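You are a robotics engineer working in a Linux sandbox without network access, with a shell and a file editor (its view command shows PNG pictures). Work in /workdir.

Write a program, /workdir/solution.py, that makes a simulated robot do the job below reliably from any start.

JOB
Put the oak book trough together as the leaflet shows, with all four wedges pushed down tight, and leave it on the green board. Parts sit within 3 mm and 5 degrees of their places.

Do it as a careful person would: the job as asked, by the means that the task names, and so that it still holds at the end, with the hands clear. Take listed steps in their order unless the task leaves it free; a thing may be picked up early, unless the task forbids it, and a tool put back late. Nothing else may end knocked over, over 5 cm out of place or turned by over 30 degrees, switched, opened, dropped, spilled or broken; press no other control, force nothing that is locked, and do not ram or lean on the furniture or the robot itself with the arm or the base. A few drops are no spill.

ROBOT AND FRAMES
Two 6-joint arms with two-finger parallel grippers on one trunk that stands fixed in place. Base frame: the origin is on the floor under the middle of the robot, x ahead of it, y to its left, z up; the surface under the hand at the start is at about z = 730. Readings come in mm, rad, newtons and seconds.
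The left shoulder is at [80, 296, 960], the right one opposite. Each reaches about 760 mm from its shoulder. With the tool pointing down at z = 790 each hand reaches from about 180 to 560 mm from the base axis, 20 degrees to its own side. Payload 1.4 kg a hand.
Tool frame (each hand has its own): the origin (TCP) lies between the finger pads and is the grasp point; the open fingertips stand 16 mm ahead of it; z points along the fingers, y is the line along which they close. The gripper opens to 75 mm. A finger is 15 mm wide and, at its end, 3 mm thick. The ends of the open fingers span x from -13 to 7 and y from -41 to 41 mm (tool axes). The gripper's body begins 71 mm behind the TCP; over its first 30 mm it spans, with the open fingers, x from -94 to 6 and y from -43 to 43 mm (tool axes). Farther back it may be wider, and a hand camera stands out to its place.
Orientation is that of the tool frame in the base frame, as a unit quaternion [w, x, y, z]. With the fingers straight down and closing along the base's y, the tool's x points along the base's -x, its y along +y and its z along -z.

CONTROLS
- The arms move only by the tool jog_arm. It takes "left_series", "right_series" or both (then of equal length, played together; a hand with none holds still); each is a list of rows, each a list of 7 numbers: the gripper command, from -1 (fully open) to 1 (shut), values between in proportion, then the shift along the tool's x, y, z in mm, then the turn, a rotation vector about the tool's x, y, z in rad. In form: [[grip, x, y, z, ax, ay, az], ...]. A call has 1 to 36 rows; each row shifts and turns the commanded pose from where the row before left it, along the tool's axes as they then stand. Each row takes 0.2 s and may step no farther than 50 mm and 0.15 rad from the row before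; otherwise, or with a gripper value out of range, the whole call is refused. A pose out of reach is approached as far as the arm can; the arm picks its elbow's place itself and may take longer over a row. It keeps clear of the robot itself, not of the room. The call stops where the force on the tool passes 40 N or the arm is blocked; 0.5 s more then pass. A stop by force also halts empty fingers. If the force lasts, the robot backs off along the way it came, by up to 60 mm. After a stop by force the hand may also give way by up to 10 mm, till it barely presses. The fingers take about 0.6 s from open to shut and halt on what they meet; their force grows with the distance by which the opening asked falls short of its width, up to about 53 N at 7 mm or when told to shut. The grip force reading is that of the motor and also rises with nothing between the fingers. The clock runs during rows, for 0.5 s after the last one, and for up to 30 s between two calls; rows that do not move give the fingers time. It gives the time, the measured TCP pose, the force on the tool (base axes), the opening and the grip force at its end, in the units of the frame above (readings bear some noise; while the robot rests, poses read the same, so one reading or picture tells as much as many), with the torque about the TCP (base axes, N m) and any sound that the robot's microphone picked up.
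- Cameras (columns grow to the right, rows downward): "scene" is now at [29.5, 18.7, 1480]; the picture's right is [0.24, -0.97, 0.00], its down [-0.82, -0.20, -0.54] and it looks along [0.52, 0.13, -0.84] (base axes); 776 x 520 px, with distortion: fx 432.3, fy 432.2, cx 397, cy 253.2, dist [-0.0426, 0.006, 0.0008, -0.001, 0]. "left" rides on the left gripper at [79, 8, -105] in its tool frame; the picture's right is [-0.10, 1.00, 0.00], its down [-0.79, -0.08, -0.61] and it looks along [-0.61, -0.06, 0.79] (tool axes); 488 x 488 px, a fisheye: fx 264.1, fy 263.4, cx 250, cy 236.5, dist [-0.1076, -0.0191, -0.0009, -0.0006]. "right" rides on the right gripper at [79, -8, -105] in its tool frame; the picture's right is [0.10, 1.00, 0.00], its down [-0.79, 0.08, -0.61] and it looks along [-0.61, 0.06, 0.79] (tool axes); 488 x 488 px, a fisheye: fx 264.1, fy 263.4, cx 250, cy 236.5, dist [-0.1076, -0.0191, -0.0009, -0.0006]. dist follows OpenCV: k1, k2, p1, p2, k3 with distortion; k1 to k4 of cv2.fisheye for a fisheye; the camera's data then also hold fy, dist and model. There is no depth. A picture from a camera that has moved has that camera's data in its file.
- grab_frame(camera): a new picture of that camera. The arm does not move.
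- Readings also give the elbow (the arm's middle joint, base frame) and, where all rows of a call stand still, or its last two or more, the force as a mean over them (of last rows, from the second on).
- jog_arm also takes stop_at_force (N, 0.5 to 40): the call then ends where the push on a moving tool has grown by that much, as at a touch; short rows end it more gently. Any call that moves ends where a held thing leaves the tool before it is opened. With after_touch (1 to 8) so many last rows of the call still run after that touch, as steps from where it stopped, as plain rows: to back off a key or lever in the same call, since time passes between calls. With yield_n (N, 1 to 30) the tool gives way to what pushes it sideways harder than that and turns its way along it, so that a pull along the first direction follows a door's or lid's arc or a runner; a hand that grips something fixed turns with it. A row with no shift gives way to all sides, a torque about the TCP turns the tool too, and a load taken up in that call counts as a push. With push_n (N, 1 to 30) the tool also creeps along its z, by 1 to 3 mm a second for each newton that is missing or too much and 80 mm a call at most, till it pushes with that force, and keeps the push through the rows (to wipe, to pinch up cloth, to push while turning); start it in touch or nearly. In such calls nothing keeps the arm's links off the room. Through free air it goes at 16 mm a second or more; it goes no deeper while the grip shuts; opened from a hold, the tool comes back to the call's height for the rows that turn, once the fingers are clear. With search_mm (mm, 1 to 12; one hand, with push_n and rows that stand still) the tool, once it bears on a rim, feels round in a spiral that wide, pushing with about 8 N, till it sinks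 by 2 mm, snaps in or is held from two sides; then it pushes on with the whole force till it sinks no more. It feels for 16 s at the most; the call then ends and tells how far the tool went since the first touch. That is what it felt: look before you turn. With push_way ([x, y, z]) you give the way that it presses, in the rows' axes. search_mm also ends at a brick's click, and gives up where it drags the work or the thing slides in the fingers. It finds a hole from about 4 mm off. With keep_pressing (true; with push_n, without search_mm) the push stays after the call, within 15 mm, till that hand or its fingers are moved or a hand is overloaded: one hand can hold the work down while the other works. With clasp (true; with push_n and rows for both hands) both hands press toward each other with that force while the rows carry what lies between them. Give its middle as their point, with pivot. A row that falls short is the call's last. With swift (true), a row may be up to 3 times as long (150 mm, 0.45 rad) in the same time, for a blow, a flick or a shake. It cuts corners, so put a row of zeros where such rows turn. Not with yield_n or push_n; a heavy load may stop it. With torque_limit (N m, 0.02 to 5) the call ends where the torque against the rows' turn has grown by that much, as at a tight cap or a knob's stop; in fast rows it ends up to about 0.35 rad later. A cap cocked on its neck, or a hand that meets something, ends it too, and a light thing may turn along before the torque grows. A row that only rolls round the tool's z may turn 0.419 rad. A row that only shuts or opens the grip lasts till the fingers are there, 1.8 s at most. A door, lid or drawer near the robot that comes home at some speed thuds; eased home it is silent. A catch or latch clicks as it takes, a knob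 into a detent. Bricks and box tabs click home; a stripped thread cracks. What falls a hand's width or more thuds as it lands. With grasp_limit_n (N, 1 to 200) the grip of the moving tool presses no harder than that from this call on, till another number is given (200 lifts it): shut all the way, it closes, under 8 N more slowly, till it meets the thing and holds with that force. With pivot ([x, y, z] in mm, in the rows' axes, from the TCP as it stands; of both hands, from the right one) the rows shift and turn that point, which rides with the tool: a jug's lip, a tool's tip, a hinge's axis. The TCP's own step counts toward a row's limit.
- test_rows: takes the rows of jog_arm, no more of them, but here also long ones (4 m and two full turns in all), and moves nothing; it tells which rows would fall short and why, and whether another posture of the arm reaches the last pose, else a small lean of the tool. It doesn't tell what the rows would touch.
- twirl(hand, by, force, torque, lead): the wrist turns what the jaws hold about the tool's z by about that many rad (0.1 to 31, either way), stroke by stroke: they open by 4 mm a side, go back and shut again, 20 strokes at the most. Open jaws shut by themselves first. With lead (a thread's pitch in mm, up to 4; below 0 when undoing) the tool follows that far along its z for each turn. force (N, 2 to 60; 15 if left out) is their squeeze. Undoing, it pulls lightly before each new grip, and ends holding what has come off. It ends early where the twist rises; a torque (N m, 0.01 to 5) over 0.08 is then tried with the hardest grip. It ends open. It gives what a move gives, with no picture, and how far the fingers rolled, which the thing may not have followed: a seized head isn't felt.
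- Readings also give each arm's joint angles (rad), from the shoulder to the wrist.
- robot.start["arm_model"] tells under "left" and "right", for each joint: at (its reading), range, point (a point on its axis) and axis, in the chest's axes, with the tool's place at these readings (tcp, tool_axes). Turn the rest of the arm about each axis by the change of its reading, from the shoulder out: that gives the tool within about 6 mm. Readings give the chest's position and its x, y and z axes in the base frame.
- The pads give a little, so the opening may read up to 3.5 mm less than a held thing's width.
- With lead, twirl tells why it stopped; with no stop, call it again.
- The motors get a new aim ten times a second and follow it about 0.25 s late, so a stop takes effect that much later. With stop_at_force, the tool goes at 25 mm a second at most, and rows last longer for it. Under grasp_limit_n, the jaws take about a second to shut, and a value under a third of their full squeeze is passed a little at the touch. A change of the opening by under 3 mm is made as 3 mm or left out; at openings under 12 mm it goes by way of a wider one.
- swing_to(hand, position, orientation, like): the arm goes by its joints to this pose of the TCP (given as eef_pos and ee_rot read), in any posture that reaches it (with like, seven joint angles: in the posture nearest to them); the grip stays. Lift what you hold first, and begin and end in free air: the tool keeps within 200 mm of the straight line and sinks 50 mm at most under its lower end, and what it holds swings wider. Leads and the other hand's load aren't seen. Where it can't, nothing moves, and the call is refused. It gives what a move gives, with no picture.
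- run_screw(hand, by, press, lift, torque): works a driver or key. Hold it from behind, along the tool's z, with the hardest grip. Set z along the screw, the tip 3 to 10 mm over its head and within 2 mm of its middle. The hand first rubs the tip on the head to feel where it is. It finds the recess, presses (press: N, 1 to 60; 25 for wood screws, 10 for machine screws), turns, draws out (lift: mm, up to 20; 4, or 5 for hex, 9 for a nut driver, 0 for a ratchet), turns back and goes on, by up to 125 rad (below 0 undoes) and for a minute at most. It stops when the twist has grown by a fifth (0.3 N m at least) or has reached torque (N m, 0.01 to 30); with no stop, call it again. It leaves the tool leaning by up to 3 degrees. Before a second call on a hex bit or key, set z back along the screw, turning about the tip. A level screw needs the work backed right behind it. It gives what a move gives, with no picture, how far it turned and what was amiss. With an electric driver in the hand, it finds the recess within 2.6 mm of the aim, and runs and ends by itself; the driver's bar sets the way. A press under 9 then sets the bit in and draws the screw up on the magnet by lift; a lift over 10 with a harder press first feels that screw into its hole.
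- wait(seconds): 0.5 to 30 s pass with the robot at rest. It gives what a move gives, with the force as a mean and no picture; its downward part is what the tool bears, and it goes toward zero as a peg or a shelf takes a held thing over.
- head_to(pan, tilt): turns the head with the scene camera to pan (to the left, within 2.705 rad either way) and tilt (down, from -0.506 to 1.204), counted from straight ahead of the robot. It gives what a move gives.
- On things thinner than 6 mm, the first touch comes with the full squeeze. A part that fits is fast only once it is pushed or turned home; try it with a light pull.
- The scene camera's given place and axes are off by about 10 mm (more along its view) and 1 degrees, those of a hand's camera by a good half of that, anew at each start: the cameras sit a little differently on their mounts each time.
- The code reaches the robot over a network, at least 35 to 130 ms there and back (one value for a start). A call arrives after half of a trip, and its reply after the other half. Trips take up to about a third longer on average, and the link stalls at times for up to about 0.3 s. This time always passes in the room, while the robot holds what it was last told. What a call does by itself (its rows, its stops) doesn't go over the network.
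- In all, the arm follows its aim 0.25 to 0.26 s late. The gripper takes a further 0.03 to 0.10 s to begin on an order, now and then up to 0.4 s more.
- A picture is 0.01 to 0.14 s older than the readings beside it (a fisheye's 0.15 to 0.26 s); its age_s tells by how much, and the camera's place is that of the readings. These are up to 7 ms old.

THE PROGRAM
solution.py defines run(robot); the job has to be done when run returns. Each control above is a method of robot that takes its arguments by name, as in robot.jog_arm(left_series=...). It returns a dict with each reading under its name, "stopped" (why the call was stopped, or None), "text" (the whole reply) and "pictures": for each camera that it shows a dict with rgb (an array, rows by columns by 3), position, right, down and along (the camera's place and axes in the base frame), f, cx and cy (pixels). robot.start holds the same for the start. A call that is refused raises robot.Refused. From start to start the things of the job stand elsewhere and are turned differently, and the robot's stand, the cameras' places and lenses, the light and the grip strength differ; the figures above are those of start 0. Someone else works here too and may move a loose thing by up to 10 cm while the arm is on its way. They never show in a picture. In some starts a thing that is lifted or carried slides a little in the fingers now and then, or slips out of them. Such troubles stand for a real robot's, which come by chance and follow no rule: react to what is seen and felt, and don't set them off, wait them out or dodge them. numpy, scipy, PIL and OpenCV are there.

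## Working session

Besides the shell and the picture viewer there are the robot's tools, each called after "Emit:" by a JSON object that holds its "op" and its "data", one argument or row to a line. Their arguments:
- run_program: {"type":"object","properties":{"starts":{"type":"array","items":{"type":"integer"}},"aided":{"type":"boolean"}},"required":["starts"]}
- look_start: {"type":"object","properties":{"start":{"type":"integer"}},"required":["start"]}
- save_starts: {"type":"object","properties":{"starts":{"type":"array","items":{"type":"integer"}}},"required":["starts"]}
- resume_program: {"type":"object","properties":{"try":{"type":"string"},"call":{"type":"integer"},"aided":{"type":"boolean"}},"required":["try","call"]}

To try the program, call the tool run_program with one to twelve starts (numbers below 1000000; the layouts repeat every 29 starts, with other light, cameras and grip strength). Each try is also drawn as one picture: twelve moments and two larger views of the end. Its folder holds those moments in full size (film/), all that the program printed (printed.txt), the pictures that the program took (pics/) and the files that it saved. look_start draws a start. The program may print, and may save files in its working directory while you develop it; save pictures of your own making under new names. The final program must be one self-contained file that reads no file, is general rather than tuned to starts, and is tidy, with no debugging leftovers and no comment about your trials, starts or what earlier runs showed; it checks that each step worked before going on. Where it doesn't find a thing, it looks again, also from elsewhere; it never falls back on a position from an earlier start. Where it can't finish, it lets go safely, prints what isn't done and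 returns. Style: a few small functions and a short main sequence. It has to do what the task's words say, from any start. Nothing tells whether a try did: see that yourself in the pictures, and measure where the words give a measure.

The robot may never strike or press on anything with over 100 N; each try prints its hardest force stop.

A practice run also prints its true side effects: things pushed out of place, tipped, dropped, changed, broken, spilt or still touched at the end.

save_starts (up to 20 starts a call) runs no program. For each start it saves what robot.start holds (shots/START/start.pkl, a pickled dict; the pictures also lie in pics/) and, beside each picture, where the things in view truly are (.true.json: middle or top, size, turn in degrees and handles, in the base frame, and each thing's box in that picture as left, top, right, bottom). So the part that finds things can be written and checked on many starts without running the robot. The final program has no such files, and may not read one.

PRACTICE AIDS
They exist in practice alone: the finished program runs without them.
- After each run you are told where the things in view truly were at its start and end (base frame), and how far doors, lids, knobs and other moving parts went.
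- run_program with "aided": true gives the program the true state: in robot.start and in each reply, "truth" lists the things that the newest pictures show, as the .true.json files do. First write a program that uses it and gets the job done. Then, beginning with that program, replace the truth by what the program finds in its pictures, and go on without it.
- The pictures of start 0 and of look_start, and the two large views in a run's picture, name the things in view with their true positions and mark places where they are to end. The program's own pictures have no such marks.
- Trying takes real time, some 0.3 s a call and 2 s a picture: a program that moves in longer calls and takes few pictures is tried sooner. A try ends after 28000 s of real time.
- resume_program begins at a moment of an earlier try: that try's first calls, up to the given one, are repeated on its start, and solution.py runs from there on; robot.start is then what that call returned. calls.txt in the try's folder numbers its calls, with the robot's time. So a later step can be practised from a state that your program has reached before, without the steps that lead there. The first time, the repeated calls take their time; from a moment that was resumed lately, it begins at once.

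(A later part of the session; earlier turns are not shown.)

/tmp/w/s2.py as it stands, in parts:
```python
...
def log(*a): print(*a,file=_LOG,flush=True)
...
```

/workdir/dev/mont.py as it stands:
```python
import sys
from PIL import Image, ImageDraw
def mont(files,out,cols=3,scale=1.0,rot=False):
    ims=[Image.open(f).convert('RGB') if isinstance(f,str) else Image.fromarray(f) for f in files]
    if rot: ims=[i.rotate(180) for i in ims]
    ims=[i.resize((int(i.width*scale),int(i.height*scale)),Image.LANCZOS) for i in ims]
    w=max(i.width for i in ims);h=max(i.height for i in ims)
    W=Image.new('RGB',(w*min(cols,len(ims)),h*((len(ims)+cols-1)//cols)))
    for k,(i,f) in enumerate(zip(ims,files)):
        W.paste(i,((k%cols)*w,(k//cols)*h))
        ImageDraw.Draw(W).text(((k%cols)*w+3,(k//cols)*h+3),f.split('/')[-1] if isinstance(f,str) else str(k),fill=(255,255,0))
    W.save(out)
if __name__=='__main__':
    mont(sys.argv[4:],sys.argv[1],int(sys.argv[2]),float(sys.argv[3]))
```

View /tmp/a.png

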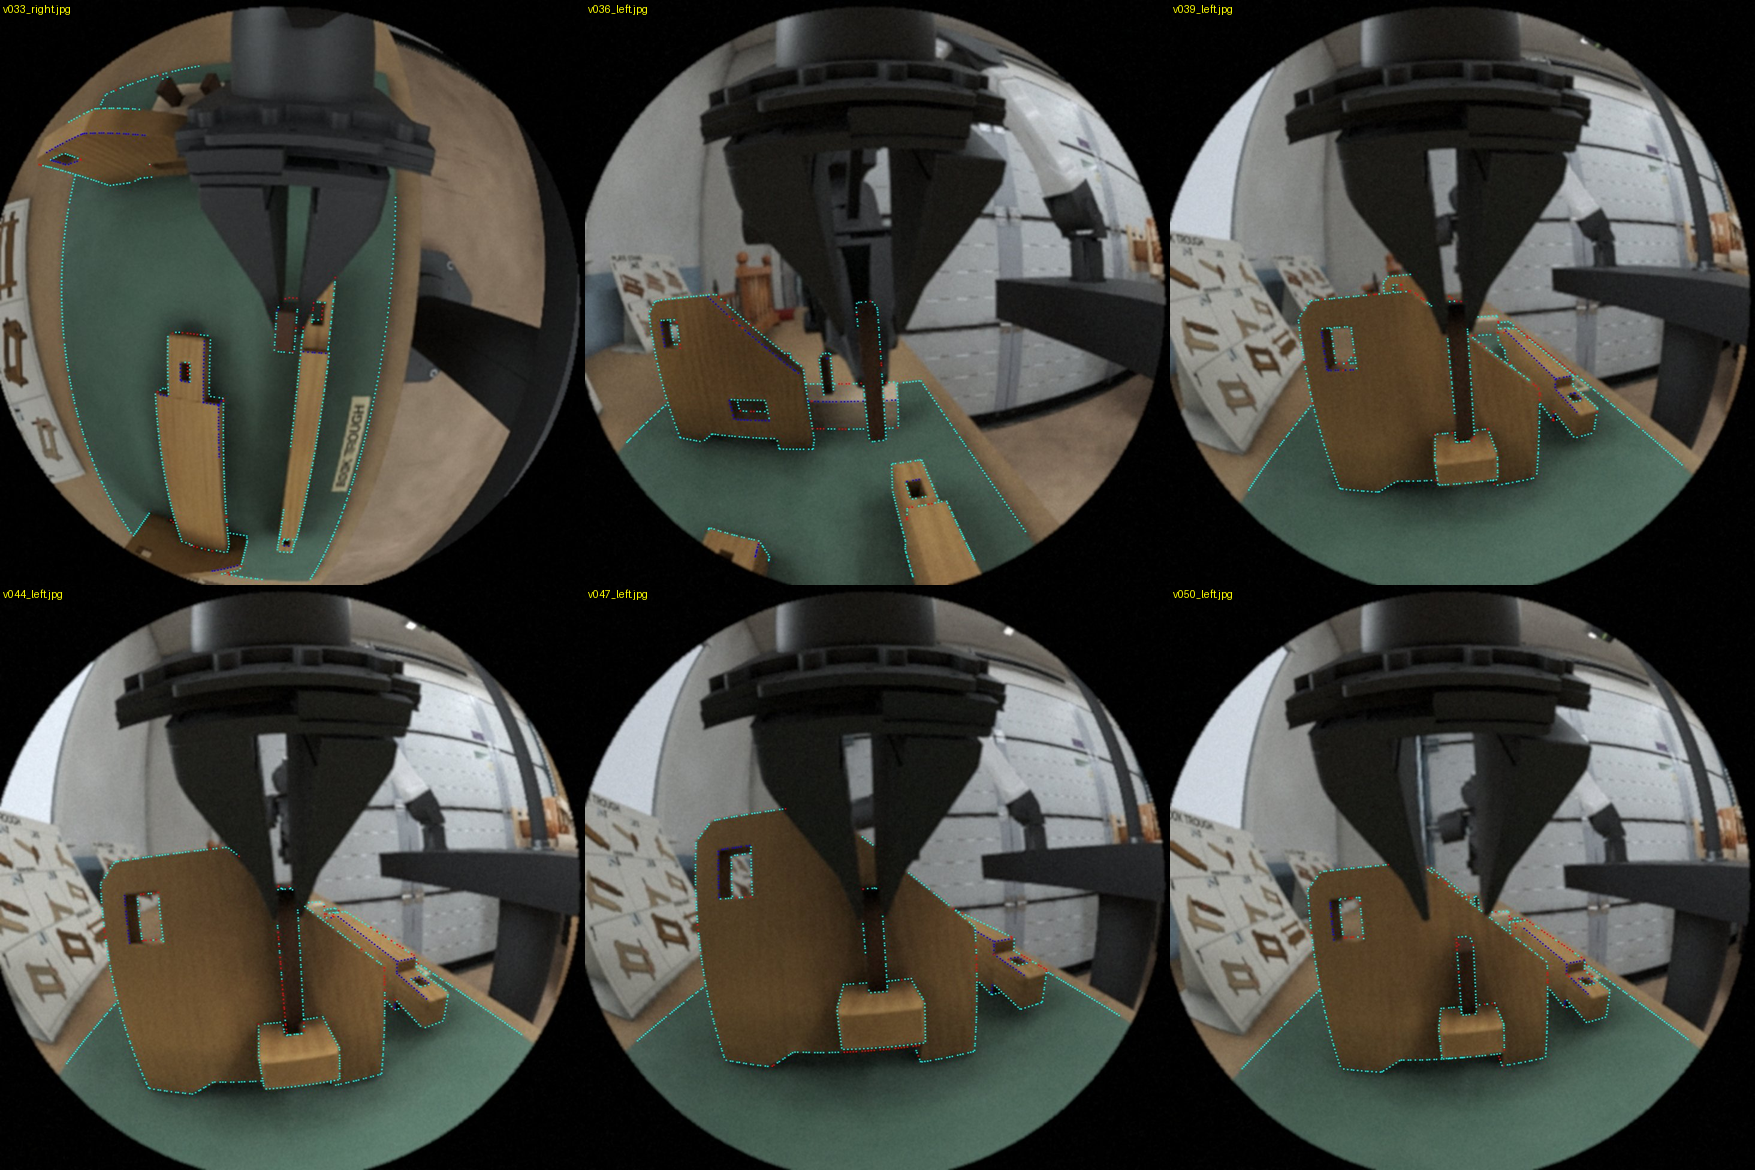

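```bash
cd /workdir; awk '/checkpoint 5/{f=1} f' runs/030_start49/log.txt | head -100 | cut -c1-170; awk '$2>600 && $2<800' runs/030_start49/truth.txt | grep -v "wedge\|board" | cut -c1-120
```

```text
checkpoint 5 t= 526.2
join end
  choose best_grasp [-18.   0.  98.   0. 145.   0.] 1.00 (0.0s)
  choose best_grasp [-18.   0.  98.   0. 145.   0.] 1.00 (0.0s)
take right hand end
  look 93 t=534 (0.3s) 0.93 r[-2.  -1.7 -1.7  0.3  0.3 -0.1] s0.95/102 r0.87/123 e0.78/23 e0.93/178 b0.98/128 w1.00/32 w1.00/23
       tilt 8.0 s L0.1 [-5.   7.3] r L1.0 [-2.  -6.2] ws+1 -2.4 wr+1 -3.0
  look 94 t=537 (0.4s) 0.92 r[-0.6  0.9 -0.5  0.1  0.   0.1] s0.98/92 r0.84/117 e1.00/14 e0.89/180 b0.99/123 w1.00/37 w1.00/28
  look 95 t=540 (0.4s) 0.92 r[ 0.4  0.3 -0.6 -0.1 -0.   0.2] s0.97/79 r0.70/109 e1.00/12 e0.97/196 b0.94/112 w0.90/48 w1.00/32
lift right hand 8
  look 96 t=543 (0.2s) 0.94 r[-1.   1.1  0.2 -0.1  0.3 -0.2] s0.97/79 r0.86/109 e0.95/152 b0.92/83 w0.93/46 w1.00/33
  choose best_grasp [-18.   0.  98.   0. 145.   0.] 1.00 (0.0s)
  choose best_grasp [-18.   0.  98.   0. 145.   0.] 1.00 (0.0s)
take left hand end
  look 97 t=551 (0.3s) 0.93 l[-3.3 -3.3 -0.4 -0.8 -1.1 -0.3] s0.98/213 r0.86/176 e0.90/161 e0.95/41 w0.85/20 w0.90/20
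       tilt 8.6 s L0.3 [-1.9 12.1] R185.6 r L0.3 [-1.6  0.4] R176.8 ws+1 -1.1 wr+1 -4.8
  look 98 t=554 (0.2s) 0.95 l[ 0.6 -0.8 -0.5 -0.  -0.   0.1] s1.00/207 r0.91/162 e0.93/192 w0.81/26 w0.96/28
  look 99 t=557 (0.3s) 0.97 l[-0.1 -0.2 -0.3 -0.1  0.1 -0.2] s1.00/206 r0.95/149 e0.95/204 w0.94/31 w1.00/38
bring_together end
  choose bring_together [426.33 150.48 740.     0.     0.     0.31] 1.00 (0.1s)
lift left hand 8
  look 100 t=561 (0.4s) 0.94 l[-0.5 -0.2 -1.2  0.2  0.2 -0. ] s1.00/204 r0.94/163 e0.95/154 w0.68/38
  look 101 t=563 (0.4s) 0.96 l[-0.4  0.5 -0.7  0.4 -0.1  0.3] s1.00/204 r0.91/166 e0.95/151 e0.94/16 w0.91/34
  look 102 t=566 (0.3s) 0.97 l[ 1.1 -0.2  1.8 -0.3 -0.2 -0.1] s1.00/203 r0.95/151 e0.95/153 e0.95/21 w0.94/32
start_end end
level
  look 103 t=569 (1.5s) 0.97 l[-0.6 -0.3 -0.5  0.1 -0.2  0.3] r[ 0.8  1.1 -1.2  0.1 -0.4  0.2] h[ 0.   0.1 -0.   0.  -0.   0. ] s1.00/384 r0.92/305 e0.94/184 e0.98/194 b0
       tilt -2.9 s L0.4 [  1.3 -11.1] R69.2 r L-0.6 [ 2.  -1.3] R69.7 ws+1 0.6 wr+1 -2.3
feed right hand
  look 104 t=573 (1.0s) 0.97 l[-0.1  0.2 -0.  -0.  -0.  -0.1] r[ 0.3 -0.8 -0.9 -0.2 -0.1 -0.1] h[ 0.   0.  -0.1 -0.   0.   0. ] s0.98/385 r0.96/311 e0.95/170 e0.97/194 b0
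       tilt -2.8 s L0.3 [  1.4 -11.4] R65.3 r L-0.1 [ 1.8 -1.3] R75.5 ws+1 0.9 wr+1 -2.6
    misfit [ 0.15 -8.79  1.51 -0.52  0.44 -0.05]
  look 105 t=581 (0.6s) 0.96 l[-0.1  0.2 -0.1 -0.  -0.   0.1] r[-0.4  0.4 -0.1  0.  -0.1  0.1] h[ 0.  0.  0. -0. -0.  0.] s0.97/369 r0.93/314 e0.94/176 e0.97/196 b0.95/44
       tilt -2.8 s L0.3 [  1.2 -11.3] R57.2 r L-0.1 [ 1.8 -1.2] R69.0 ws+1 0.8 wr+1 -2.6
    misfit [-0.26 -0.7  -0.03  0.4  -0.21 -0.36]
  look 106 t=592 (0.6s) 0.96 l[-0.1 -0.  -0.1  0.1 -0.1  0.1] r[ 0.6 -1.2 -0.2  0.   0.  -0.2] h[ 0.  0. -0. -0.  0.  0.] s0.98/370 r0.92/304 e0.93/181 e0.98/209 b0.98/41
       tilt -2.7 s L0.3 [  1.2 -11.3] R47.3 r L0.0 [ 2.  -1.4] R58.1 ws+1 0.7 wr+1 -2.6
    misfit [-1.12  6.69  0.84 -0.2   0.07 -0.18]
feed right hand
  look 107 t=592 (0.6s) 0.96 l[-0.   0.1  0.  -0.  -0.  -0. ] r[-0.1  0.   0.   0.  -0.   0. ] h[ 0.  0. -0. -0.  0.  0.] s0.98/370 r0.92/303 e0.92/181 e0.98/203 b0.98/41
       tilt -2.7 s L0.3 [  1.1 -11.2] R47.5 r L0.0 [ 1.9 -1.3] R58.3 ws+1 0.7 wr+1 -2.7
    misfit [-1.76 -1.84 -8.88 -0.47  0.1  -0.03]
  look 108 t=601 (0.7s) 0.96 l[ 0.4  0.2 -0.1 -0.2  0.   0.2] r[-0.6  0.9 -0.  -0.1  0.   0.2] h[ 0.  0. -0. -0.  0.  0.] s0.96/371 r0.93/300 e0.92/177 e0.98/195 b0.97/39
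       tilt -2.9 s L0.1 [ 1.4 -6. ] R47.3 r L0.2 [ 2.4 -1.8] R57.9 ws+1 0.8 wr+1 -2.8
    misfit [-2.69 -1.47 -2.41 -0.13 -0.38 -0.06]
  look 109 t=608 (0.7s) 0.95 l[ 0.1  0.1 -0.1 -0.1 -0.   0.1] r[-0.3  0.2  0.  -0.   0.1  0.1] h[ 0.  0. -0. -0. -0.  0.] s0.97/372 r0.91/303 e0.90/176 e0.97/194 b1.00/39
       tilt -3.0 s L0.2 [ 1.5 -5.8] R47.2 r L0.2 [ 2.3 -1.7] R58.0 ws+1 0.8 wr+1 -2.8
    misfit [-2.63 -1.52 -2.25 -0.09 -0.54 -0.07]
  look 110 t=615 (0.6s) 0.96 l[ 0.   0.1 -0.1 -0.  -0.   0. ] r[-0.1  0.1 -0.1  0.1 -0.  -0.1] h[ 0.  0. -0. -0.  0.  0.] s0.97/371 r0.91/302 e0.91/175 e0.99/190 b0.97/39
       tilt -3.0 s L0.2 [ 1.7 -5.9] R47.3 r L0.2 [ 2.3 -1.6] R58.0 ws+1 0.8 wr+1 -2.8
    misfit [-2.65 -1.5  -2.09 -0.07 -0.73  0.01]
  look 111 t=622 (0.6s) 0.95 l[ 0.1 -0.1 -0.1 -0.1 -0.   0.1] r[ 0.2  0.1 -0.1 -0.1 -0.1  0. ] h[ 0.  0. -0. -0.  0.  0.] s0.96/372 r0.91/303 e0.90/174 e0.98/198 b0.97/38
       tilt -3.1 s L0.2 [ 2.  -6.1] R47.4 r L0.2 [ 2.1 -1.5] R58.2 ws+1 0.8 wr+1 -2.7
    misfit [-2.58 -1.74 -2.19  0.14 -0.86  0.09]
  look 112 t=642 (1.1s) 0.96 l[ 0.3  0.6 -0.1 -0.5  0.1  0.7] r[ 0.8 -2.3  0.1  0.1 -0.1 -0.3] h[-0.  0.  0. -0.  0.  0.] s0.98/377 r0.91/285 e0.91/176 e0.99/210 b0.97/35
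       tilt -3.6 s L0.2 [ 1.9 -5.9] R53.9 r L0.0 [ 3.1 -1.7] R56.5 ws+1 0.6 wr+1 -2.8
    misfit [-2.59 -2.64 -1.87 -3.7  -0.27  1.06]
  look 113 t=647 (0.6s) 0.95 l[-0.1 -0.2 -0.1  0.1 -0.   0. ] r[-0.8  1.4 -0.2 -0.2  0.1  0.2] h[ 0.  0.  0. -0. -0. -0.] s0.97/373 r0.91/302 e0.92/173 e0.97/216 b0.95/40
       tilt -3.5 s L0.2 [ 1.6 -7.1] R50.6 r L-0.1 [ 2.5 -1.6] R61.7 ws+1 0.4 wr+1 -2.8
    misfit [-1.73 -5.23 -4.55 -0.64  0.56 -0.64]
  look 114 t=654 (0.7s) 0.95 l[ 0.2  0.1 -0.  -0.   0.  -0.1] r[ 0.4 -0.8  0.1  0.1 -0.1 -0.1] h[-0.  0.  0. -0.  0.  0.] s0.97/375 r0.90/296 e0.91/176 e0.98/194 b0.97/36
       tilt -3.6 s L0.2 [ 3.2 -3.7] R47.3 r L0.0 [ 3.3 -1.8] R58.2 ws+1 -0.5 wr+1 -2.8
    misfit [-1.54 -1.72 -0.44 -0.08  0.06 -0.09]
  look 115 t=661 (0.6s) 0.95 l[ 0.   0.1 -0.1 -0.  -0.  -0. ] r[ 0.  -0.1  0.2 -0.   0.  -0. ] h[-0.  0.  0.  0.  0.  0.] s0.97/373 r0.89/299 e0.90/178 e0.98/189 b0.97/35
       tilt -3.5 s L0.3 [ 3.8 -3.5] R47.0 r L0.0 [ 3.6 -1.8] R57.7 ws+1 -0.5 wr+1 -2.8
    misfit [-1.06 -1.18 -0.23  0.01  0.19  0.15]
  look 116 t=668 (0.6s) 0.95 l[ 0.1  0.   0.  -0.   0.  -0. ] r[-0.1  0.3 -0.1 -0.1  0.1  0.1] h[ 0.  0.  0. -0. -0.  0.] s0.97/371 r0.90/301 e0.90/177 e0.97/189 b0.97/35
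       tilt -3.6 s L0.3 [ 3.7 -3.3] R46.9 r L0.0 [ 3.4 -1.7] R57.5 ws+1 -0.5 wr+1 -2.8
    misfit [-0.93 -1.04 -0.34  0.03  0.29  0.14]
  look 117 t=675 (0.6s) 0.94 l[ 0.1  0.1 -0.1 -0.  -0.  -0. ] r[-0.1  0.3  0.1  0.1 -0.2 -0.1] h[-0.  0.  0. -0.  0.  0.] s0.97/374 r0.90/306 e0.91/174 e0.97/188 b0.92/36
       tilt -3.6 s L0.2 [ 3.6 -3.4] R46.6 r L0.0 [ 3.5 -1.8] R57.3 ws+1 -0.5 wr+1 -2.8
    misfit [-0.97 -0.83 -0.49  0.12  0.35  0.18]
  look 118 t=692 (1.1s) 0.95 l[ 0.1 -0.  -0.   0.   0.   0. ] r[ 0.5 -0.9 -0.1  0.   0.1  0.1] h[ 0.  0. -0. -0.  0. -0.] s0.98/379 r0.91/286 e0.91/182 e0.96/216 b0.97/29
       tilt -3.6 s L0.2 [ 2.7 -4.7] R48.1 r L0.1 [ 4.4 -4.7] R47.8 ws+1 -0.8 wr+1 -2.9
    misfit [-2.27  6.08  0.8  -3.59  0.65  3.67]
  look 119 t=695 (0.4s) 0.93 l[ 0.8 -0.8  0.7  0.   0.3  0.1] r[ 0.9  0.6  0.2 -0.2  0.2 -0.2] s0.96/389 r0.86/259 e0.89/193 e0.97/203 b1.00/24 w0.77/30
       tilt -3.6 s L0.3 [ 0.9 -2.7] R24.4 r L0.0 [ 6.9 -2.8] R24.6 ws+1 -0.8 wr+1 -2.8
  look 120 t=698 (0.4s) 0.94 l[ 0.3  0.3  0.1 -0.1  0.1 -0.1] r[ 0.1  0.7  0.3 -0.2  0.  -0.1] s0.99/407 r0.87/269 e0.90/200 e0.94/202 b1.00/17 w0.77/30
       tilt -3.6 s L0.5 [ 0.4 -3. ] R0.4 r L0.2 [ 7.1 -3.1] R0.5 ws+1 -0.5 wr+1 -2.8
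release right hand
  look 121 t=708 (1.3s) 0.89 r[ 0.3 -0.3  0.5  0.  -0.1  0.2] s0.96/197 r0.79/155 e0.82/60 e0.84/163 b1.00/25 w0.91/11
       tilt -1.1 s L1.3 [-3.7 -5.2] R2.7 r L0.9 [ 28.6 -15.5] R7.5 ws+1 -0.5 wr+1 -3.9
release left hand
  look 122 t=714 (0.8s) 0.88 l[-1.9  1.7 -0.8 -0.  -1.2  0.1] s0.98/192 r0.73/142 e0.79/106 e0.77/73 w1.00/22 w0.83/24
       tilt 0.5 s L0.4 [-0.3  0.4] R3.2 r L2.0 [ 34.3 -12.4] R5.1 ws+1 0.4 wr+1 -2.9
checkpoint 6 t= 714.2
join end
  choose best_grasp [-18.   0.  98.   0. 145.   0.] 1.00 (0.0s)
  choose best_grasp [-18.   0.  98.   0. 145.   0.] 1.00 (0.0s)
take right hand end
  look 123 t=719 (1.3s) 0.86 r[-1.1  2.3 -0.8 -0.  -0.4 -0.1] s0.98/188 r0.69/149 e0.77/73 e0.82/151 b0.93/27 w0.95/19
       tilt -0.9 s L0.7 [-2.7 -5.1] R2.4 r L1.3 [ 38.2 -23.6] R8.1 ws+1 0.4 wr+1 -3.0
  look 124 t=723 (0.4s) 0.91 r[ 1.3 -2.  -0.4  0.   0.  -0.2] s0.99/196 r0.81/141 e0.86/63 e0.86/188 b0.96/27 w1.00/11
  look 125 t=728 (0.4s) 0.94 r[-0.1  1.5 -0.4  0.1  0.1  0.3] s1.00/209 r0.88/121 e0.88/58 e0.90/184 b1.00/18
  choose best_grasp [-18.   0.  98.   0. 145.   0.] 1.00 (0.0s)
  choose best_grasp [-18.   0.  98.   0. 145.   0.] 1.00 (0.0s)
take left hand end
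  look 126 t=733 (1.0s) 0.92 l[ 0.2  0.   2.  -0.2  0.5 -0.2] s0.97/183 r0.83/151 e0.88/114 e0.94/64 w0.94/31 w0.89/28
       tilt 0.1 s L-0.2 [-2.4  2.3] R2.3 r L0.2 [1.2 0.6] R1.4 ws+1 0.7 wr+1 -3.6
  look 127 t=737 (0.4s) 0.91 l[-0.1 -0.3 -0.2 -0.1  0.  -0.2] s0.96/194 r0.77/133 e0.92/193 e0.88/57 w0.96/27 w0.89/27
108 601.2 trough shelf [399.  45. 784.] [328.0, 58.0, 18.0] -89.0
108 601.2 trough rail [465.  49. 851.] [328.0, 18.0, 44.0] -89.0
108 601.2 trough end [ 421. -122.  818.] [18.0, 140.0, 135.0] -94.0
109 608.3 trough rail [465.  50. 852.] [328.0, 18.0, 44.0] -89.0
109 608.3 trough end [419. 166. 809.] [18.0, 140.0, 135.0] -89.0
109 608.3 trough end [ 422. -122.  819.] [18.0, 140.0, 135.0] -94.0
111 622.4 trough shelf [400.  45. 784.] [328.0, 58.0, 18.0] -89.0
111 622.4 trough rail [466.  50. 852.] [328.0, 18.0, 44.0] -89.0
111 622.4 trough end [419. 166. 808.] [18.0, 140.0, 135.0] -89.0
111 622.4 trough end [ 423. -122.  819.] [18.0, 140.0, 135.0] -93.0
112 641.7 trough shelf [402.  45. 786.] [328.0, 58.0, 18.0] -88.0
112 641.7 trough rail [468.  51. 853.] [328.0, 18.0, 44.0] -88.0
112 641.7 trough end [ 428. -124.  823.] [18.0, 140.0, 135.0] -90.0
113 646.6 trough shelf [402.  45. 785.] [328.0, 58.0, 18.0] -88.0
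113 646.6 trough end [ 427. -124.  820.] [18.0, 140.0, 135.0] -93.0
114 653.6 trough end [ 428. -121.  823.] [18.0, 140.0, 135.0] -93.0
115 660.7 trough end [ 429. -121.  824.] [18.0, 140.0, 135.0] -92.0
116 667.7 trough end [ 429. -120.  824.] [18.0, 140.0, 135.0] -92.0
118 691.8 trough rail [468.  51. 852.] [328.0, 18.0, 44.0] -88.0
118 691.8 trough end [420. 166. 808.] [18.0, 140.0, 135.0] -88.0
118 691.8 trough end [ 429. -118.  823.] [18.0, 140.0, 135.0] -88.0
119 695.2 trough shelf [401.  45. 787.] [328.0, 58.0, 18.0] -89.0
119 695.2 trough rail [467.  51. 853.] [328.0, 18.0, 44.0] -89.0
119 695.2 trough end [426. -96. 824.] [18.0, 140.0, 135.0] -88.0
120 698.1 trough end [425. -72. 822.] [18.0, 140.0, 135.0] -88.0
121 708.4 trough shelf [398.  42. 779.] [328.0, 58.0, 18.0] -89.0
121 708.4 trough rail [464.  44. 846.] [328.0, 18.0, 44.0] -89.0
121 708.4 trough end [417. 162. 808.] [18.0, 140.0, 135.0] -89.0
121 708.4 trough end [422. -79. 808.] [18.0, 140.0, 135.0] -88.0
122 714.2 trough rail [464.  43. 845.] [328.0, 18.0, 44.0] -89.0
122 714.2 trough end [417. 161. 808.] [18.0, 140.0, 135.0] -89.0
129 742.8 trough shelf [398.  41. 779.] [328.0, 58.0, 18.0] -89.0
130 744.9 trough shelf [400.  42. 779.] [328.0, 58.0, 18.0] -88.0
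130 744.9 trough rail [466.  44. 845.] [328.0, 18.0, 44.0] -88.0
130 744.9 trough end [425. -77. 808.] [18.0, 140.0, 135.0] -88.0
131 747.2 trough shelf [400.  42. 780.] [328.0, 58.0, 18.0] -88.0
131 747.2 trough rail [467.  45. 845.] [328.0, 18.0, 44.0] -88.0
131 747.2 trough end [426. -76. 809.] [18.0, 140.0, 135.0] -88.0
132 749.4 trough shelf [401.  43. 780.] [328.0, 58.0, 18.0] -88.0
132 749.4 trough rail [468.  46. 846.] [328.0, 18.0, 44.0] -87.0
132 749.4 trough end [418. 163. 808.] [18.0, 140.0, 135.0] -88.0
132 749.4 trough end [427. -76. 809.] [18.0, 140.0, 135.0] -88.0
133 757.6 trough shelf [401.  43. 779.] [328.0, 58.0, 18.0] -88.0
133 757.6 trough rail [466.  46. 846.] [328.0, 18.0, 44.0] -88.0
133 757.6 trough end [417. 163. 808.] [18.0, 140.0, 135.0] -88.0
133 757.6 trough end [427. -77. 808.] [18.0, 140.0, 135.0] -88.0
134 763.3 trough rail [467.  46. 845.] [328.0, 18.0, 44.0] -88.0
138 780.4 trough end [427. -76. 808.] [18.0, 140.0, 135.0] -88.0
141 792.8 trough end [428. -77. 809.] [18.0, 140.0, 135.0] -88.0
142 795.0 trough shelf [402.  43. 780.] [328.0, 58.0, 18.0] -87.0
142 795.0 trough end [429. -76. 809.] [18.0, 140.0, 135.0] -87.0
143 797.3 trough shelf [403.  44. 780.] [328.0, 58.0, 18.0] -87.0
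143 797.3 trough rail [469.  47. 846.] [328.0, 18.0, 44.0] -87.0
143 797.3 trough end [417. 164. 808.] [18.0, 140.0, 135.0] -87.0
143 797.3 trough end [431. -75. 809.] [18.0, 140.0, 135.0] -87.0
144 799.7 trough shelf [404.  45. 780.] [328.0, 58.0, 18.0] -87.0
144 799.7 trough rail [470.  49. 846.] [328.0, 18.0, 44.0] -86.0
144 799.7 trough end [418. 165. 808.] [18.0, 140.0, 135.0] -87.0
144 799.7 trough end [433. -73. 809.] [18.0, 140.0, 135.0] -87.0
```

```bash
cd /workdir; cat > /tmp/endlog.sh <<'E'
#!/bin/bash
awk '/^join end/{f=1} f' $1/log.txt | grep -v "choose" | awk '/^  look/{printf "\n%s %s",$2,$3; next} /^       tilt/{sub(/ws.*/,""); gsub(/ +/," "); printf "%s",$0; next} /misfit/{gsub(/ +/," "); sub(/misfit/,"m"); printf "%s",$0; next} {printf " <%s>",substr($0,1,60)}' | head -${2:-60}
E
chmod +x /tmp/endlog.sh; for k in 41 40; do echo; echo == $k; /tmp/endlog.sh runs/030_start$k 75; done
```

```text
== 41
 <join end> <take right hand end>
94 t=534 tilt 7.8 s L0.5 [-1.4 5.7] r L0.4 [ 1.2 -8.4] 
95 t=539
96 t=543 <lift right hand 8>
97 t=546 <take left hand end>
98 t=554 tilt 8.2 s L0.2 [0.4 9.9] R203.1 r L-0.5 [-0. -2.1] R196.2 
99 t=558
100 t=561 <bring_together end> <lift left hand 8>
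101 t=566
102 t=568
103 t=572 <start_end end> <level>
104 t=575 tilt -3.0 s L0.2 [-1.5 -9.7] R70.1 r L-0.1 [-1.7 -1.2] R69.1  <feed right hand>
105 t=579 tilt -3.0 s L0.2 [ -0.7 -10.6] R65.7 r L-0.1 [-1.8 -0.3] R75.4  m [-1.02 -9.21 -2.3 -0.87 -0.13 -0.13]
106 t=588 tilt -3.0 s L0.2 [ -0.6 -11. ] R57.7 r L-0.0 [-1.3 -0.9] R69.4  m [-0.51 -1.25 0.1 0.68 -0.32 -0.06]
107 t=600 tilt -2.9 s L0.3 [ -0.5 -11.7] R46.1 r L0.2 [-0.6 -1. ] R57.0  m [-0.59 7.88 -0.03 -0.21 -0.41 -0.52] <feed right hand>
108 t=600 tilt -2.9 s L0.3 [ -0.6 -11.6] R46.2 r L0.2 [-0.7 -1. ] R57.2  m [-0.78 -0.8 -9.95 -0.49 -0.46 -0.47]
109 t=610 tilt -3.0 s L0.1 [-0.6 -4.1] R46.3 r L0.3 [-0.7 -4.1] R56.2  m [-1.3 0.26 1.05 0.1 -0.71 0.33]
110 t=616 tilt -3.0 s L0.2 [-1.1 -4.8] R47.3 r L0.4 [-1.7 -3.8] R57.9  m [-0.3 -1.4 -0.27 0.7 -0.32 0.46]
111 t=629 tilt -3.1 s L0.2 [ 0.4 -4.9] R48.6 r L0.6 [ 1.9 -5.6] R48.1  m [-1.56 5.91 0.44 -4.11 0.58 2.99]
112 t=632 tilt -3.0 s L0.4 [-1.8 -4. ] R48.3 r L0.8 [ 7.3 -5.8] R46.7 
113 t=636 tilt -2.0 s L0.5 [-4.7 -0.6] R47.8 r L0.5 [ 4.4 -2. ] R47.1 
114 t=640 tilt -1.0 s L0.4 [-3.4 0.3] R47.9 r L0.5 [ 3.8 -0.5] R47.2 
115 t=644 tilt -0.3 s L0.4 [-3.3 1. ] R47.8 r L0.5 [ 3.8 -0. ] R47.4 
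116 t=649 tilt 0.2 s L0.4 [-3.5 1.7] R47.9 r L0.5 [3.6 0.6] R47.5  <release right hand>
117 t=660 tilt 0.9 s L0.2 [-15.4 7.4] R45.4 r L0.8 [21. -8.2] R56.3  <release left hand>
118 t=666 tilt 0.2 s L0.0 [-4.9 5.5] R45.2 r L1.5 [22. -6.8] R49.9  <checkpoint 6 t= 666.4> <join end> <take right hand end>
119 t=671 tilt 0.8 s L0.8 [-16.3 4.5] R44.7 r L1.3 [ 31.1 -14.5] R58.9 
120 t=675
121 t=678 <take left hand end>
122 t=682 tilt 0.1 s L0.1 [0.5 1.6] R44.8 r L1.0 [-0.4 2.5] R46.2 
123 t=686
124 t=689
125 t=694 tilt 0.5 s L0.3 [-4. 1.8] R45.2 r L0.4 [6.1 1.1] R47.3 
126 t=698 tilt 0.7 s L0.3 [-4.7 2.6] R45.4 r L0.3 [5.6 1.9] R47.5 
127 t=702 tilt 1.0 s L0.5 [-5. 3.8] R45.6 r L0.3 [5. 3.2] R47.6 
128 t=706 tilt 1.3 s L0.5 [-5.2 5. ] R45.8 r L0.4 [4.8 4.3] R47.6  <release right hand>
129 t=717 tilt 0.8 s L0.2 [-13. 5.6] R44.8 r L0.3 [16.6 -4. ] R55.6  <release left hand>
130 t=723 tilt 0.2 s L0.3 [-1. 2.7] R45.0 r L1.0 [-2. 3.3] R48.2  <checkpoint 7 t= 722.6> <join end> <take right hand end>
131 t=727 tilt 0.4 s L0.4 [-1.7 2. ] R44.4 r L1.1 [-1.6 3.1] R48.5 
132 t=730
133 t=735 <take left hand end>
134 t=739 tilt 0.3 s L0.6 [-0.4 2.2] R44.4 r L1.1 [-1.2 3.2] R48.2 
135 t=742
136 t=747
137 t=753 tilt 0.9 s L0.6 [-5.8 3.6] R44.7 r L0.7 [4.5 3.3] R47.2 
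138 t=757 tilt 1.2 s L0.6 [-6.1 5.1] R44.8 r L0.5 [3.5 4.7] R47.2 
139 t=761 tilt 1.4 s L0.6 [-6. 6.] R45.0 r L0.6 [3.9 5.1] R47.3 
140 t=765 tilt 1.6 s L0.7 [-5.4 7. ] R45.2 r L0.6 [4.7 5.8] R47.3  <release right hand>
141 t=776 tilt 0.7 s L0.1 [-0.9 2.3] R44.7 r L1.3 [-1.1 3.5] R47.0  <release left hand>
142 t=781 tilt 0.2 s L0.3 [1.4 1.6] R44.6 r L0.7 [0.9 2.1] R46.5  <checkpoint 8 t= 781.1> <join end> <take right hand end>
143 t=785 tilt 0.3 s L0.5 [0.1 1.1] R44.1 r L0.7 [1. 1.7] R47.5 
144 t=789
145 t=792 <take left hand end>
146 t=797 tilt 0.2 s L0.2 [0.4 1.6] R44.1 r L0.6 [3.3 0.7] R46.9 
147 t=802
148 t=804
149 t=806
150 t=811 tilt 0.4 s L0.2 [-3.9 1.9] R44.7 r L0.3 [7.1 0.4] R47.6 
151 t=815 tilt 0.7 s L0.3 [-4.7 3.1] R44.7 r L0.2 [5.4 1.6] R47.5 
152 t=819 tilt 0.9 s L0.4 [-4.8 3.9] R44.9 r L0.2 [5. 2.5] R47.6 
153 t=823 tilt 1.1 s L0.3 [-4.5 4.4] R45.0 r L0.3 [5. 3.1] R47.5  <release right hand>
154 t=834 tilt 1.0 s L0.3 [-14.2 7. ] R44.3 r L0.1 [16.9 -3.7] R55.0  <release left hand>
155 t=839 tilt 0.2 s L0.5 [-1.4 3.4] R44.4 r L1.0 [1.3 2.3] R47.6  <checkpoint 9 t= 839.3> <join end> <take right hand end>
156 t=844 tilt 0.1 s L0.6 [-0.8 1.8] R44.0 r L1.0 [0.9 2. ] R47.8 
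157 t=847
158 t=851 <take left hand end>
159 t=856 tilt 0.6 s L1.3 [-6.1 4.6] R44.1 r L3.1 [-6.8 5.4] R46.9 
160 t=859
161 t=863
162 t=868 tilt 0.9 s L0.9 [-7.8 4.9] R44.0 r L2.2 [3.1 3.3] R46.3 
163 t=872 tilt 1.3 s L0.9 [-7. 6.1] R44.4 r L1.6 [3.3 4.9] R46.9 
164 t=876 tilt 1.5 s L0.8 [-5.7 6.8] R44.5 r L1.3 [4.4 5.7] R47.1 
165 t=881 tilt 1.7 s L0.8 [-4.6 7.4] R44.7 r L1.1 [5.5 6.3] R47.1  <release right hand>
166 t=891 tilt 1.0 s L0.7 [-14.7 8.4] R43.8 r L0.4 [16.9 -3. ] R54.2  <release left hand>
167 t=896 tilt 0.0 s L0.1 [-4.7 3.9] R43.9 r L1.5 [-6. 4.4] R47.1  <checkpoint 10 t= 896.4> <join end> <take right hand end>

== 40
 <join end> <take right hand end>
106 t=547 tilt 7.4 s L0.4 [-1.6 4.7] r L2.0 [-0.7 -7.7] 
107 t=550
108 t=553 <lift right hand 8>
109 t=557 <take left hand end>
110 t=564 tilt 8.4 s L0.4 [-1.4 11.3] R104.5 r L1.0 [-0.4 -1. ] R107.0 
111 t=568
112 t=572 <bring_together end> <lift left hand 8>
113 t=579
114 t=582
115 t=585 <start_end end> <level>
116 t=589 tilt -3.2 s L0.4 [-1.9 -9.8] R72.6 r L0.3 [-2.5 -0. ] R70.5  <feed right hand>
117 t=593 tilt -3.1 s L0.5 [-2.3 -9.5] R63.0 r L0.6 [-2.9 0.4] R72.5  m [-1.08 -6.47 2.79 -0.39 0.21 0.31]
118 t=600 tilt -3.1 s L0.5 [-2.5 -9.2] R57.0 r L0.7 [-2.9 0.5] R67.2  m [ 0.75 -0.49 -0.98 0.04 -0.57 0.19]
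119 t=603 tilt -3.1 s L0.6 [-2.8 -9.2] R56.1 r L0.8 [-2.9 0.3] R66.4  m [ 0.56 0.4 -0.85 0.06 -0.82 0.06]
120 t=614 tilt -3.1 s L0.6 [-2.3 -9.2] R45.7 r L0.8 [-2.6 -0. ] R55.3  m [-0.59 8.31 0.25 -0.08 0.07 0.45] <feed right hand>
121 t=614 tilt -3.0 s L0.6 [-2.5 -9.1] R45.6 r L0.8 [-2.5 -0.1] R55.3  m [-0.19 1.11 -8.72 -0.31 0.04 0.64]
122 t=624 tilt -3.1 s L0.4 [-2.1 -2.8] R45.9 r L0.7 [-1.5 -0.7] R56.1  m [-1.64 0.41 -1.26 -0.15 -0.45 -0.03]
123 t=631 tilt -3.2 s L0.2 [-1.9 -3. ] R46.7 r L0.6 [-1.6 -0.7] R56.7  m [-1.15 -0.23 -1.6 -0.18 -0.32 0.01]
124 t=638 tilt -3.2 s L0.3 [-1.6 -2.9] R47.1 r L0.7 [-1.8 -0.8] R57.3  m [-0.62 -0.81 -1.28 -0.21 -0.31 -0.2 ]
125 t=644 tilt -3.2 s L0.4 [-1.4 -2.9] R47.1 r L0.7 [-2. -0.8] R57.2  m [-0.16 -0.7 -1.58 -0.28 -0.32 -0.12]
126 t=662 tilt -3.3 s L0.5 [-2.4 -9. ] R55.6 r L0.7 [-1.2 -0.8] R54.9  m [ 1.81 -0.87 -0.62 -4.52 0.34 2.54]
127 t=668 tilt -3.3 s L0.4 [-2.2 -9.7] R56.5 r L0.9 [-2.2 -1. ] R66.4  m [ 0.73 -10. -4.17 -1.4 0.46 -1.02]
128 t=676 tilt -3.3 s L0.4 [-2.2 -8.7] R56.2 r L0.9 [-2.4 -0.9] R64.5  m [-1.01 -8.07 -1.36 -1.84 -0.18 -0.24]
129 t=685 tilt -3.2 s L0.4 [-2.3 -8.8] R56.2 r L0.9 [-2.5 -1.2] R64.6  m [-0.91 -8.18 -0.92 -1.78 -0.17 -0.23]
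130 t=694 tilt -3.1 s L0.4 [-2.2 -8.9] R56.2 r L0.8 [-1.9 -1.8] R65.0  m [-1.33 -8.49 -0.13 -1.55 0.05 -0.11]
131 t=702 tilt -3.0 s L0.4 [-2.3 -9.1] R56.3 r L0.8 [-2.4 -1.5] R66.0  m [-0.97 -9.48 -0.46 -1.13 0.08 -0.43]
132 t=722 tilt -2.9 s L0.4 [ -2.1 -10. ] R55.0 r L0.7 [-1. -2.9] R53.8  m [ 0.28 0.25 1.01 -4.73 0.13 2.62]
133 t=727 tilt -2.9 s L0.4 [ -1.7 -10.6] R56.6 r L0.8 [-2.1 -1.8] R67.1  m [ -1.81 -10.75 -5.29 -1.02 0.69 -1.22]
134 t=736 tilt -2.9 s L0.3 [-1.6 -9.5] R56.2 r L0.8 [-2. -2.3] R65.1  m [-2.67 -8.65 -2.25 -1.63 -0.06 -0.46]
135 t=744 tilt -2.9 s L0.3 [-1.3 -9.8] R56.3 r L0.7 [-1.6 -2.8] R65.0  m [-2.75 -8.55 -1.62 -1.55 -0.06 -0.2 ]
136 t=753 tilt -2.8 s L0.3 [-1.4 -9.6] R56.4 r L0.6 [-1.5 -3.2] R65.6  m [-2.9 -9.13 -0.68 -1.25 -0.09 -0.29]
137 t=762 tilt -2.8 s L0.3 [-1.3 -9.8] R56.4 r L0.6 [-1.6 -2.7] R66.2  m [-2.01 -9.78 -1.72 -0.67 0.32 -0.16]
138 t=781 tilt -2.7 s L0.3 [ -1.6 -10.1] R55.7 r L0.6 [ 1.2 -3.2] R54.5  m [ 0.23 -0.4 1.19 -4.89 0.19 2.51]
139 t=786 tilt -2.7 s L0.3 [ -0.8 -11.2] R56.6 r L0.6 [-1.4 -2.7] R66.6  m [ 3.54 -10.26 -5.12 -1.35 1.04 -1.11]
140 t=795 tilt -2.7 s L0.2 [-0.9 -9.8] R56.3 r L0.5 [-1.2 -3.7] R65.3  m [-0.08 -8.84 0.56 -1.33 -0.24 -0.19]
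141 t=804 tilt -2.7 s L0.2 [-1.3 -9.6] R56.3 r L0.5 [-1.8 -3.1] R65.5  m [-0.25 -8.97 0.31 -1.2 -0.17 -0.18]
142 t=813 tilt -2.6 s L0.2 [-1.1 -9.8] R56.5 r L0.5 [-1.9 -3.1] R66.1  m [-0.26 -9.57 0.23 -0.92 0.03 -0.31]
143 t=821 tilt -2.6 s L0.2 [-1.3 -9.7] R56.5 r L0.6 [-1.8 -3.2] R65.9  m [-0.55 -9.35 0.53 -1.07 0.17 -0.31]
144 t=840 tilt -2.4 s L0.3 [-1.8 -9.9] R55.5 r L0.6 [ 1.4 -2.1] R55.6  m [-3.02 -1.58 0.92 -4.64 0.21 1.62]
145 t=845 tilt -2.5 s L0.3 [ -1.1 -11.5] R56.5 r L0.7 [-1.9 -3.5] R66.1  m [-2.48 -9.78 -5.66 -1.41 1.06 -0.9 ]
146 t=854 tilt -2.4 s L0.3 [-1.5 -9.4] R56.5 r L0.6 [-2.1 -3.6] R65.7  m [-4.35 -9.28 -1.58 -1.12 0.43 -0.26]
147 t=863 tilt -2.4 s L0.2 [-1.3 -9.7] R56.4 r L0.6 [-2.2 -3. ] R65.8  m [-4.03 -9.36 -2.14 -0.73 0.39 0.07]
148 t=871 tilt -2.4 s L0.2 [-1.4 -9.7] R56.6 r L0.6 [-2.2 -3.1] R66.2  m [-3.96 -9.71 -1.56 -0.54 0.57 0.07]
149 t=880 tilt -2.4 s L0.2 [-1.3 -9.4] R56.5 r L0.6 [-2.2 -3.5] R66.2  m [-3.53 -9.75 -0.81 -0.27 0.7 0.25]
150 t=899 tilt -2.3 s L0.3 [-1.8 -9.9] R56.7 r L0.7 [ 1.3 -3.6] R56.3  m [ 0.83 -2.28 -0.58 -4.77 0.65 1.95]
151 t=904 tilt -2.3 s L0.3 [ -1.3 -10.4] R56.9 r L0.8 [-1.8 -5.8] R66.6  m [ 5.25 -10.22 -0.71 -1.4 0.71 -1.27]
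152 t=912 tilt -2.3 s L0.3 [-1.4 -9.3] R56.5 r L0.9 [-2.1 -6.3] R64.4  m [ 2.19 -7.9 0.66 -2.04 -0.07 -0.43]
153 t=921 tilt -2.2 s L0.2 [-1.3 -9.5] R56.4 r L0.8 [-2.3 -6.3] R64.1  m [ 1.96 -7.57 0.91 -2.46 -0.2 -0.6 ]
154 t=928 tilt -2.2 s L0.2 [-1.7 -9.7] R56.4 r L0.7 [-2.4 -6.7] R64.2  m [ 1.69 -7.62 1.15 -2.49 -0.05 -0.66]
155 t=936 tilt -2.1 s L0.3 [-1.8 -9.6] R56.4 r L0.7 [-2.2 -6.7] R64.4  m [ 1.37 -7.85 1.16 -2.44 0.09 -0.75]
156 t=955 tilt -2.0 s L0.2 [ -1.5 -10.4] R55.9 r L0.9 [-0.1 -5.7] R55.7  m [-5.25 -1.82 1.17 -4.64 -0.33 1.71] <PRINT While putting the end on: the end does not enter> <recover False> <set_aside left hand>
157 t=965 <release left hand>
158 t=970 tilt 7.8 s L0.1 [1.1 8.6] R61.1 r L1.3 [ 0.4 -9.2] R61.9  <park left hand> <park right hand> <find_again> <join end> <take left hand end>
159 t=988 tilt 8.3 s L0.0 [-0.5 11.6] R185.8 r L1.2 [ 0.4 -8.4] R132.7 
160 t=991
161 t=994 <bring_together end> <lift left hand 8>
162 t=998
163 t=1000
164 t=1004 <start_end end> <level>
165 t=1009 tilt -3.2 s L0.1 [ -0.2 -10.2] R74.3 r L0.6 [-0.8 -7.8] R73.2  <feed right hand>
166 t=1013 tilt -3.1 s L0.1 [ -0.2 -10.1] R60.8 r L0.6 [-0.6 -8.2] R69.7  m [-0.8 -4.28 4.05 -0.28 -0.09 0.3 ]
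167 t=1020 tilt -3.1 s L0.1 [ -0.4 -10.2] R58.0 r L0.7 [-1.4 -7.6] R67.8  m [-0.51 -1.51 -0.21 0.02 -0.4 -0.29]
168 t=1030 tilt -3.0 s L0.1 [ 0.3 -9.1] R46.1 r L0.7 [-1.2 -7.8] R55.5  m [-1.24 7.85 0.7 0.06 0. 0.02] <feed right hand>
169 t=1030 tilt -3.0 s L0.1 [ 0.3 -9.1] R46.2 r L0.7 [-0.9 -7.8] R55.5  m [ 0.08 0.98 -0.3 -0.18 0.06 0.26]
170 t=1042 tilt -3.0 s L0.1 [-0.5 -7.2] R46.9 r L0.7 [ 0.2 -7.6] R46.1  m [-0.82 7.91 0.43 -3.75 0.56 3.3 ]
171 t=1045 tilt -3.0 s L0.1 [-0.4 -5.1] R47.0 r L0.6 [ 4.7 -5.8] R45.5 
172 t=1048 tilt -2.4 s L0.3 [-3.9 -1.1] R46.8 r L0.2 [ 3.4 -2. ] R45.9 
173 t=1052 tilt -1.7 s L0.3 [-3.4 -0.3] R46.7 r L0.2 [ 3.6 -1.3] R46.2 
174 t=1056 tilt -1.3 s L0.3 [-3.1 0.2] R47.1 r L0.3 [ 2.8 -0.8] R46.7 
175 t=1060 tilt -0.8 s L0.2 [-3.2 0.7] R47.3 r L0.3 [ 2.1 -0.1] R46.8  <release right hand>
176 t=1071 tilt 0.6 s L0.5 [-14.2 5.3] R44.7 r L0.1 [16.5 -8.1] R54.6  <release left hand>
177 t=1077 tilt 1.1 s L0.1 [-4.3 4. ] R44.1 r L1.2 [21.6 -8.4] R51.2  <checkpoint 5 t= 1077.0> <join end> <take right hand end>
178 t=1081 tilt 0.7 s L0.5 [-10.6 5.5] R44.5 r L-1.5 [ 29.7 -12.7] R57.9 
179 t=1086
```

```bash
cd /workdir; d=runs/030_start41; awk '$1>=107 && $1<=118' $d/truth.txt | grep -v "wedge\|board" | cut -c1-120; python3 dev/mont.py /tmp/a.png 3 0.62 $d/v110_right.jpg $d/v111_right.jpg $d/v114_right.jpg $d/v110_left.jpg $d/v114_left.jpg $d/v117_right.jpg
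```

```text
107 599.5 trough shelf [401.  28. 781.] [328.0, 58.0, 18.0] -91.0
107 599.5 trough rail [467.  31. 852.] [328.0, 18.0, 44.0] -91.0
107 599.5 trough end [ 419. -138.  812.] [18.0, 140.0, 135.0] -95.0
109 609.8 trough shelf [401.  28. 785.] [328.0, 58.0, 18.0] -91.0
109 609.8 trough rail [467.  31. 851.] [328.0, 18.0, 44.0] -91.0
109 609.8 trough end [ 420. -138.  819.] [18.0, 140.0, 135.0] -94.0
110 616.1 trough end [ 420. -139.  819.] [18.0, 140.0, 135.0] -94.0
111 629.4 trough shelf [402.  28. 785.] [328.0, 58.0, 18.0] -90.0
111 629.4 trough rail [469.  31. 850.] [328.0, 18.0, 44.0] -90.0
111 629.4 trough end [ 423. -136.  819.] [18.0, 140.0, 135.0] -90.0
112 632.5 trough shelf [403.  28. 785.] [328.0, 58.0, 18.0] -90.0
112 632.5 trough end [424. 149. 808.] [18.0, 140.0, 135.0] -91.0
112 632.5 trough end [ 423. -135.  820.] [18.0, 140.0, 135.0] -92.0
113 636.4 trough shelf [408.  39. 784.] [328.0, 58.0, 18.0] -89.0
113 636.4 trough rail [474.  44. 850.] [328.0, 18.0, 44.0] -89.0
113 636.4 trough end [427. 160. 808.] [18.0, 140.0, 135.0] -89.0
113 636.4 trough end [ 430. -122.  819.] [18.0, 140.0, 135.0] -93.0
114 640.4 trough shelf [412.  47. 782.] [328.0, 58.0, 18.0] -88.0
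114 640.4 trough rail [479.  52. 848.] [328.0, 18.0, 44.0] -87.0
114 640.4 trough end [429. 168. 808.] [18.0, 140.0, 135.0] -87.0
114 640.4 trough end [ 440. -115.  815.] [18.0, 140.0, 135.0] -93.0
115 644.5 trough shelf [416.  52. 781.] [328.0, 58.0, 18.0] -87.0
115 644.5 trough rail [482.  57. 846.] [328.0, 18.0, 44.0] -86.0
115 644.5 trough end [429. 172. 808.] [18.0, 140.0, 135.0] -87.0
115 644.5 trough end [ 446. -110.  812.] [18.0, 140.0, 135.0] -92.0
116 649.0 trough shelf [419.  57. 780.] [328.0, 58.0, 18.0] -85.0
116 649.0 trough rail [485.  62. 845.] [328.0, 18.0, 44.0] -85.0
116 649.0 trough end [430. 177. 808.] [18.0, 140.0, 135.0] -85.0
116 649.0 trough end [ 453. -104.  810.] [18.0, 140.0, 135.0] -91.0
117 660.2 trough shelf [414.  51. 779.] [328.0, 58.0, 18.0] -85.0
117 660.2 trough rail [479.  56. 845.] [328.0, 18.0, 44.0] -85.0
117 660.2 trough end [425. 172. 808.] [18.0, 140.0, 135.0] -86.0
117 660.2 trough end [ 447. -110.  808.] [18.0, 140.0, 135.0] -90.0
```

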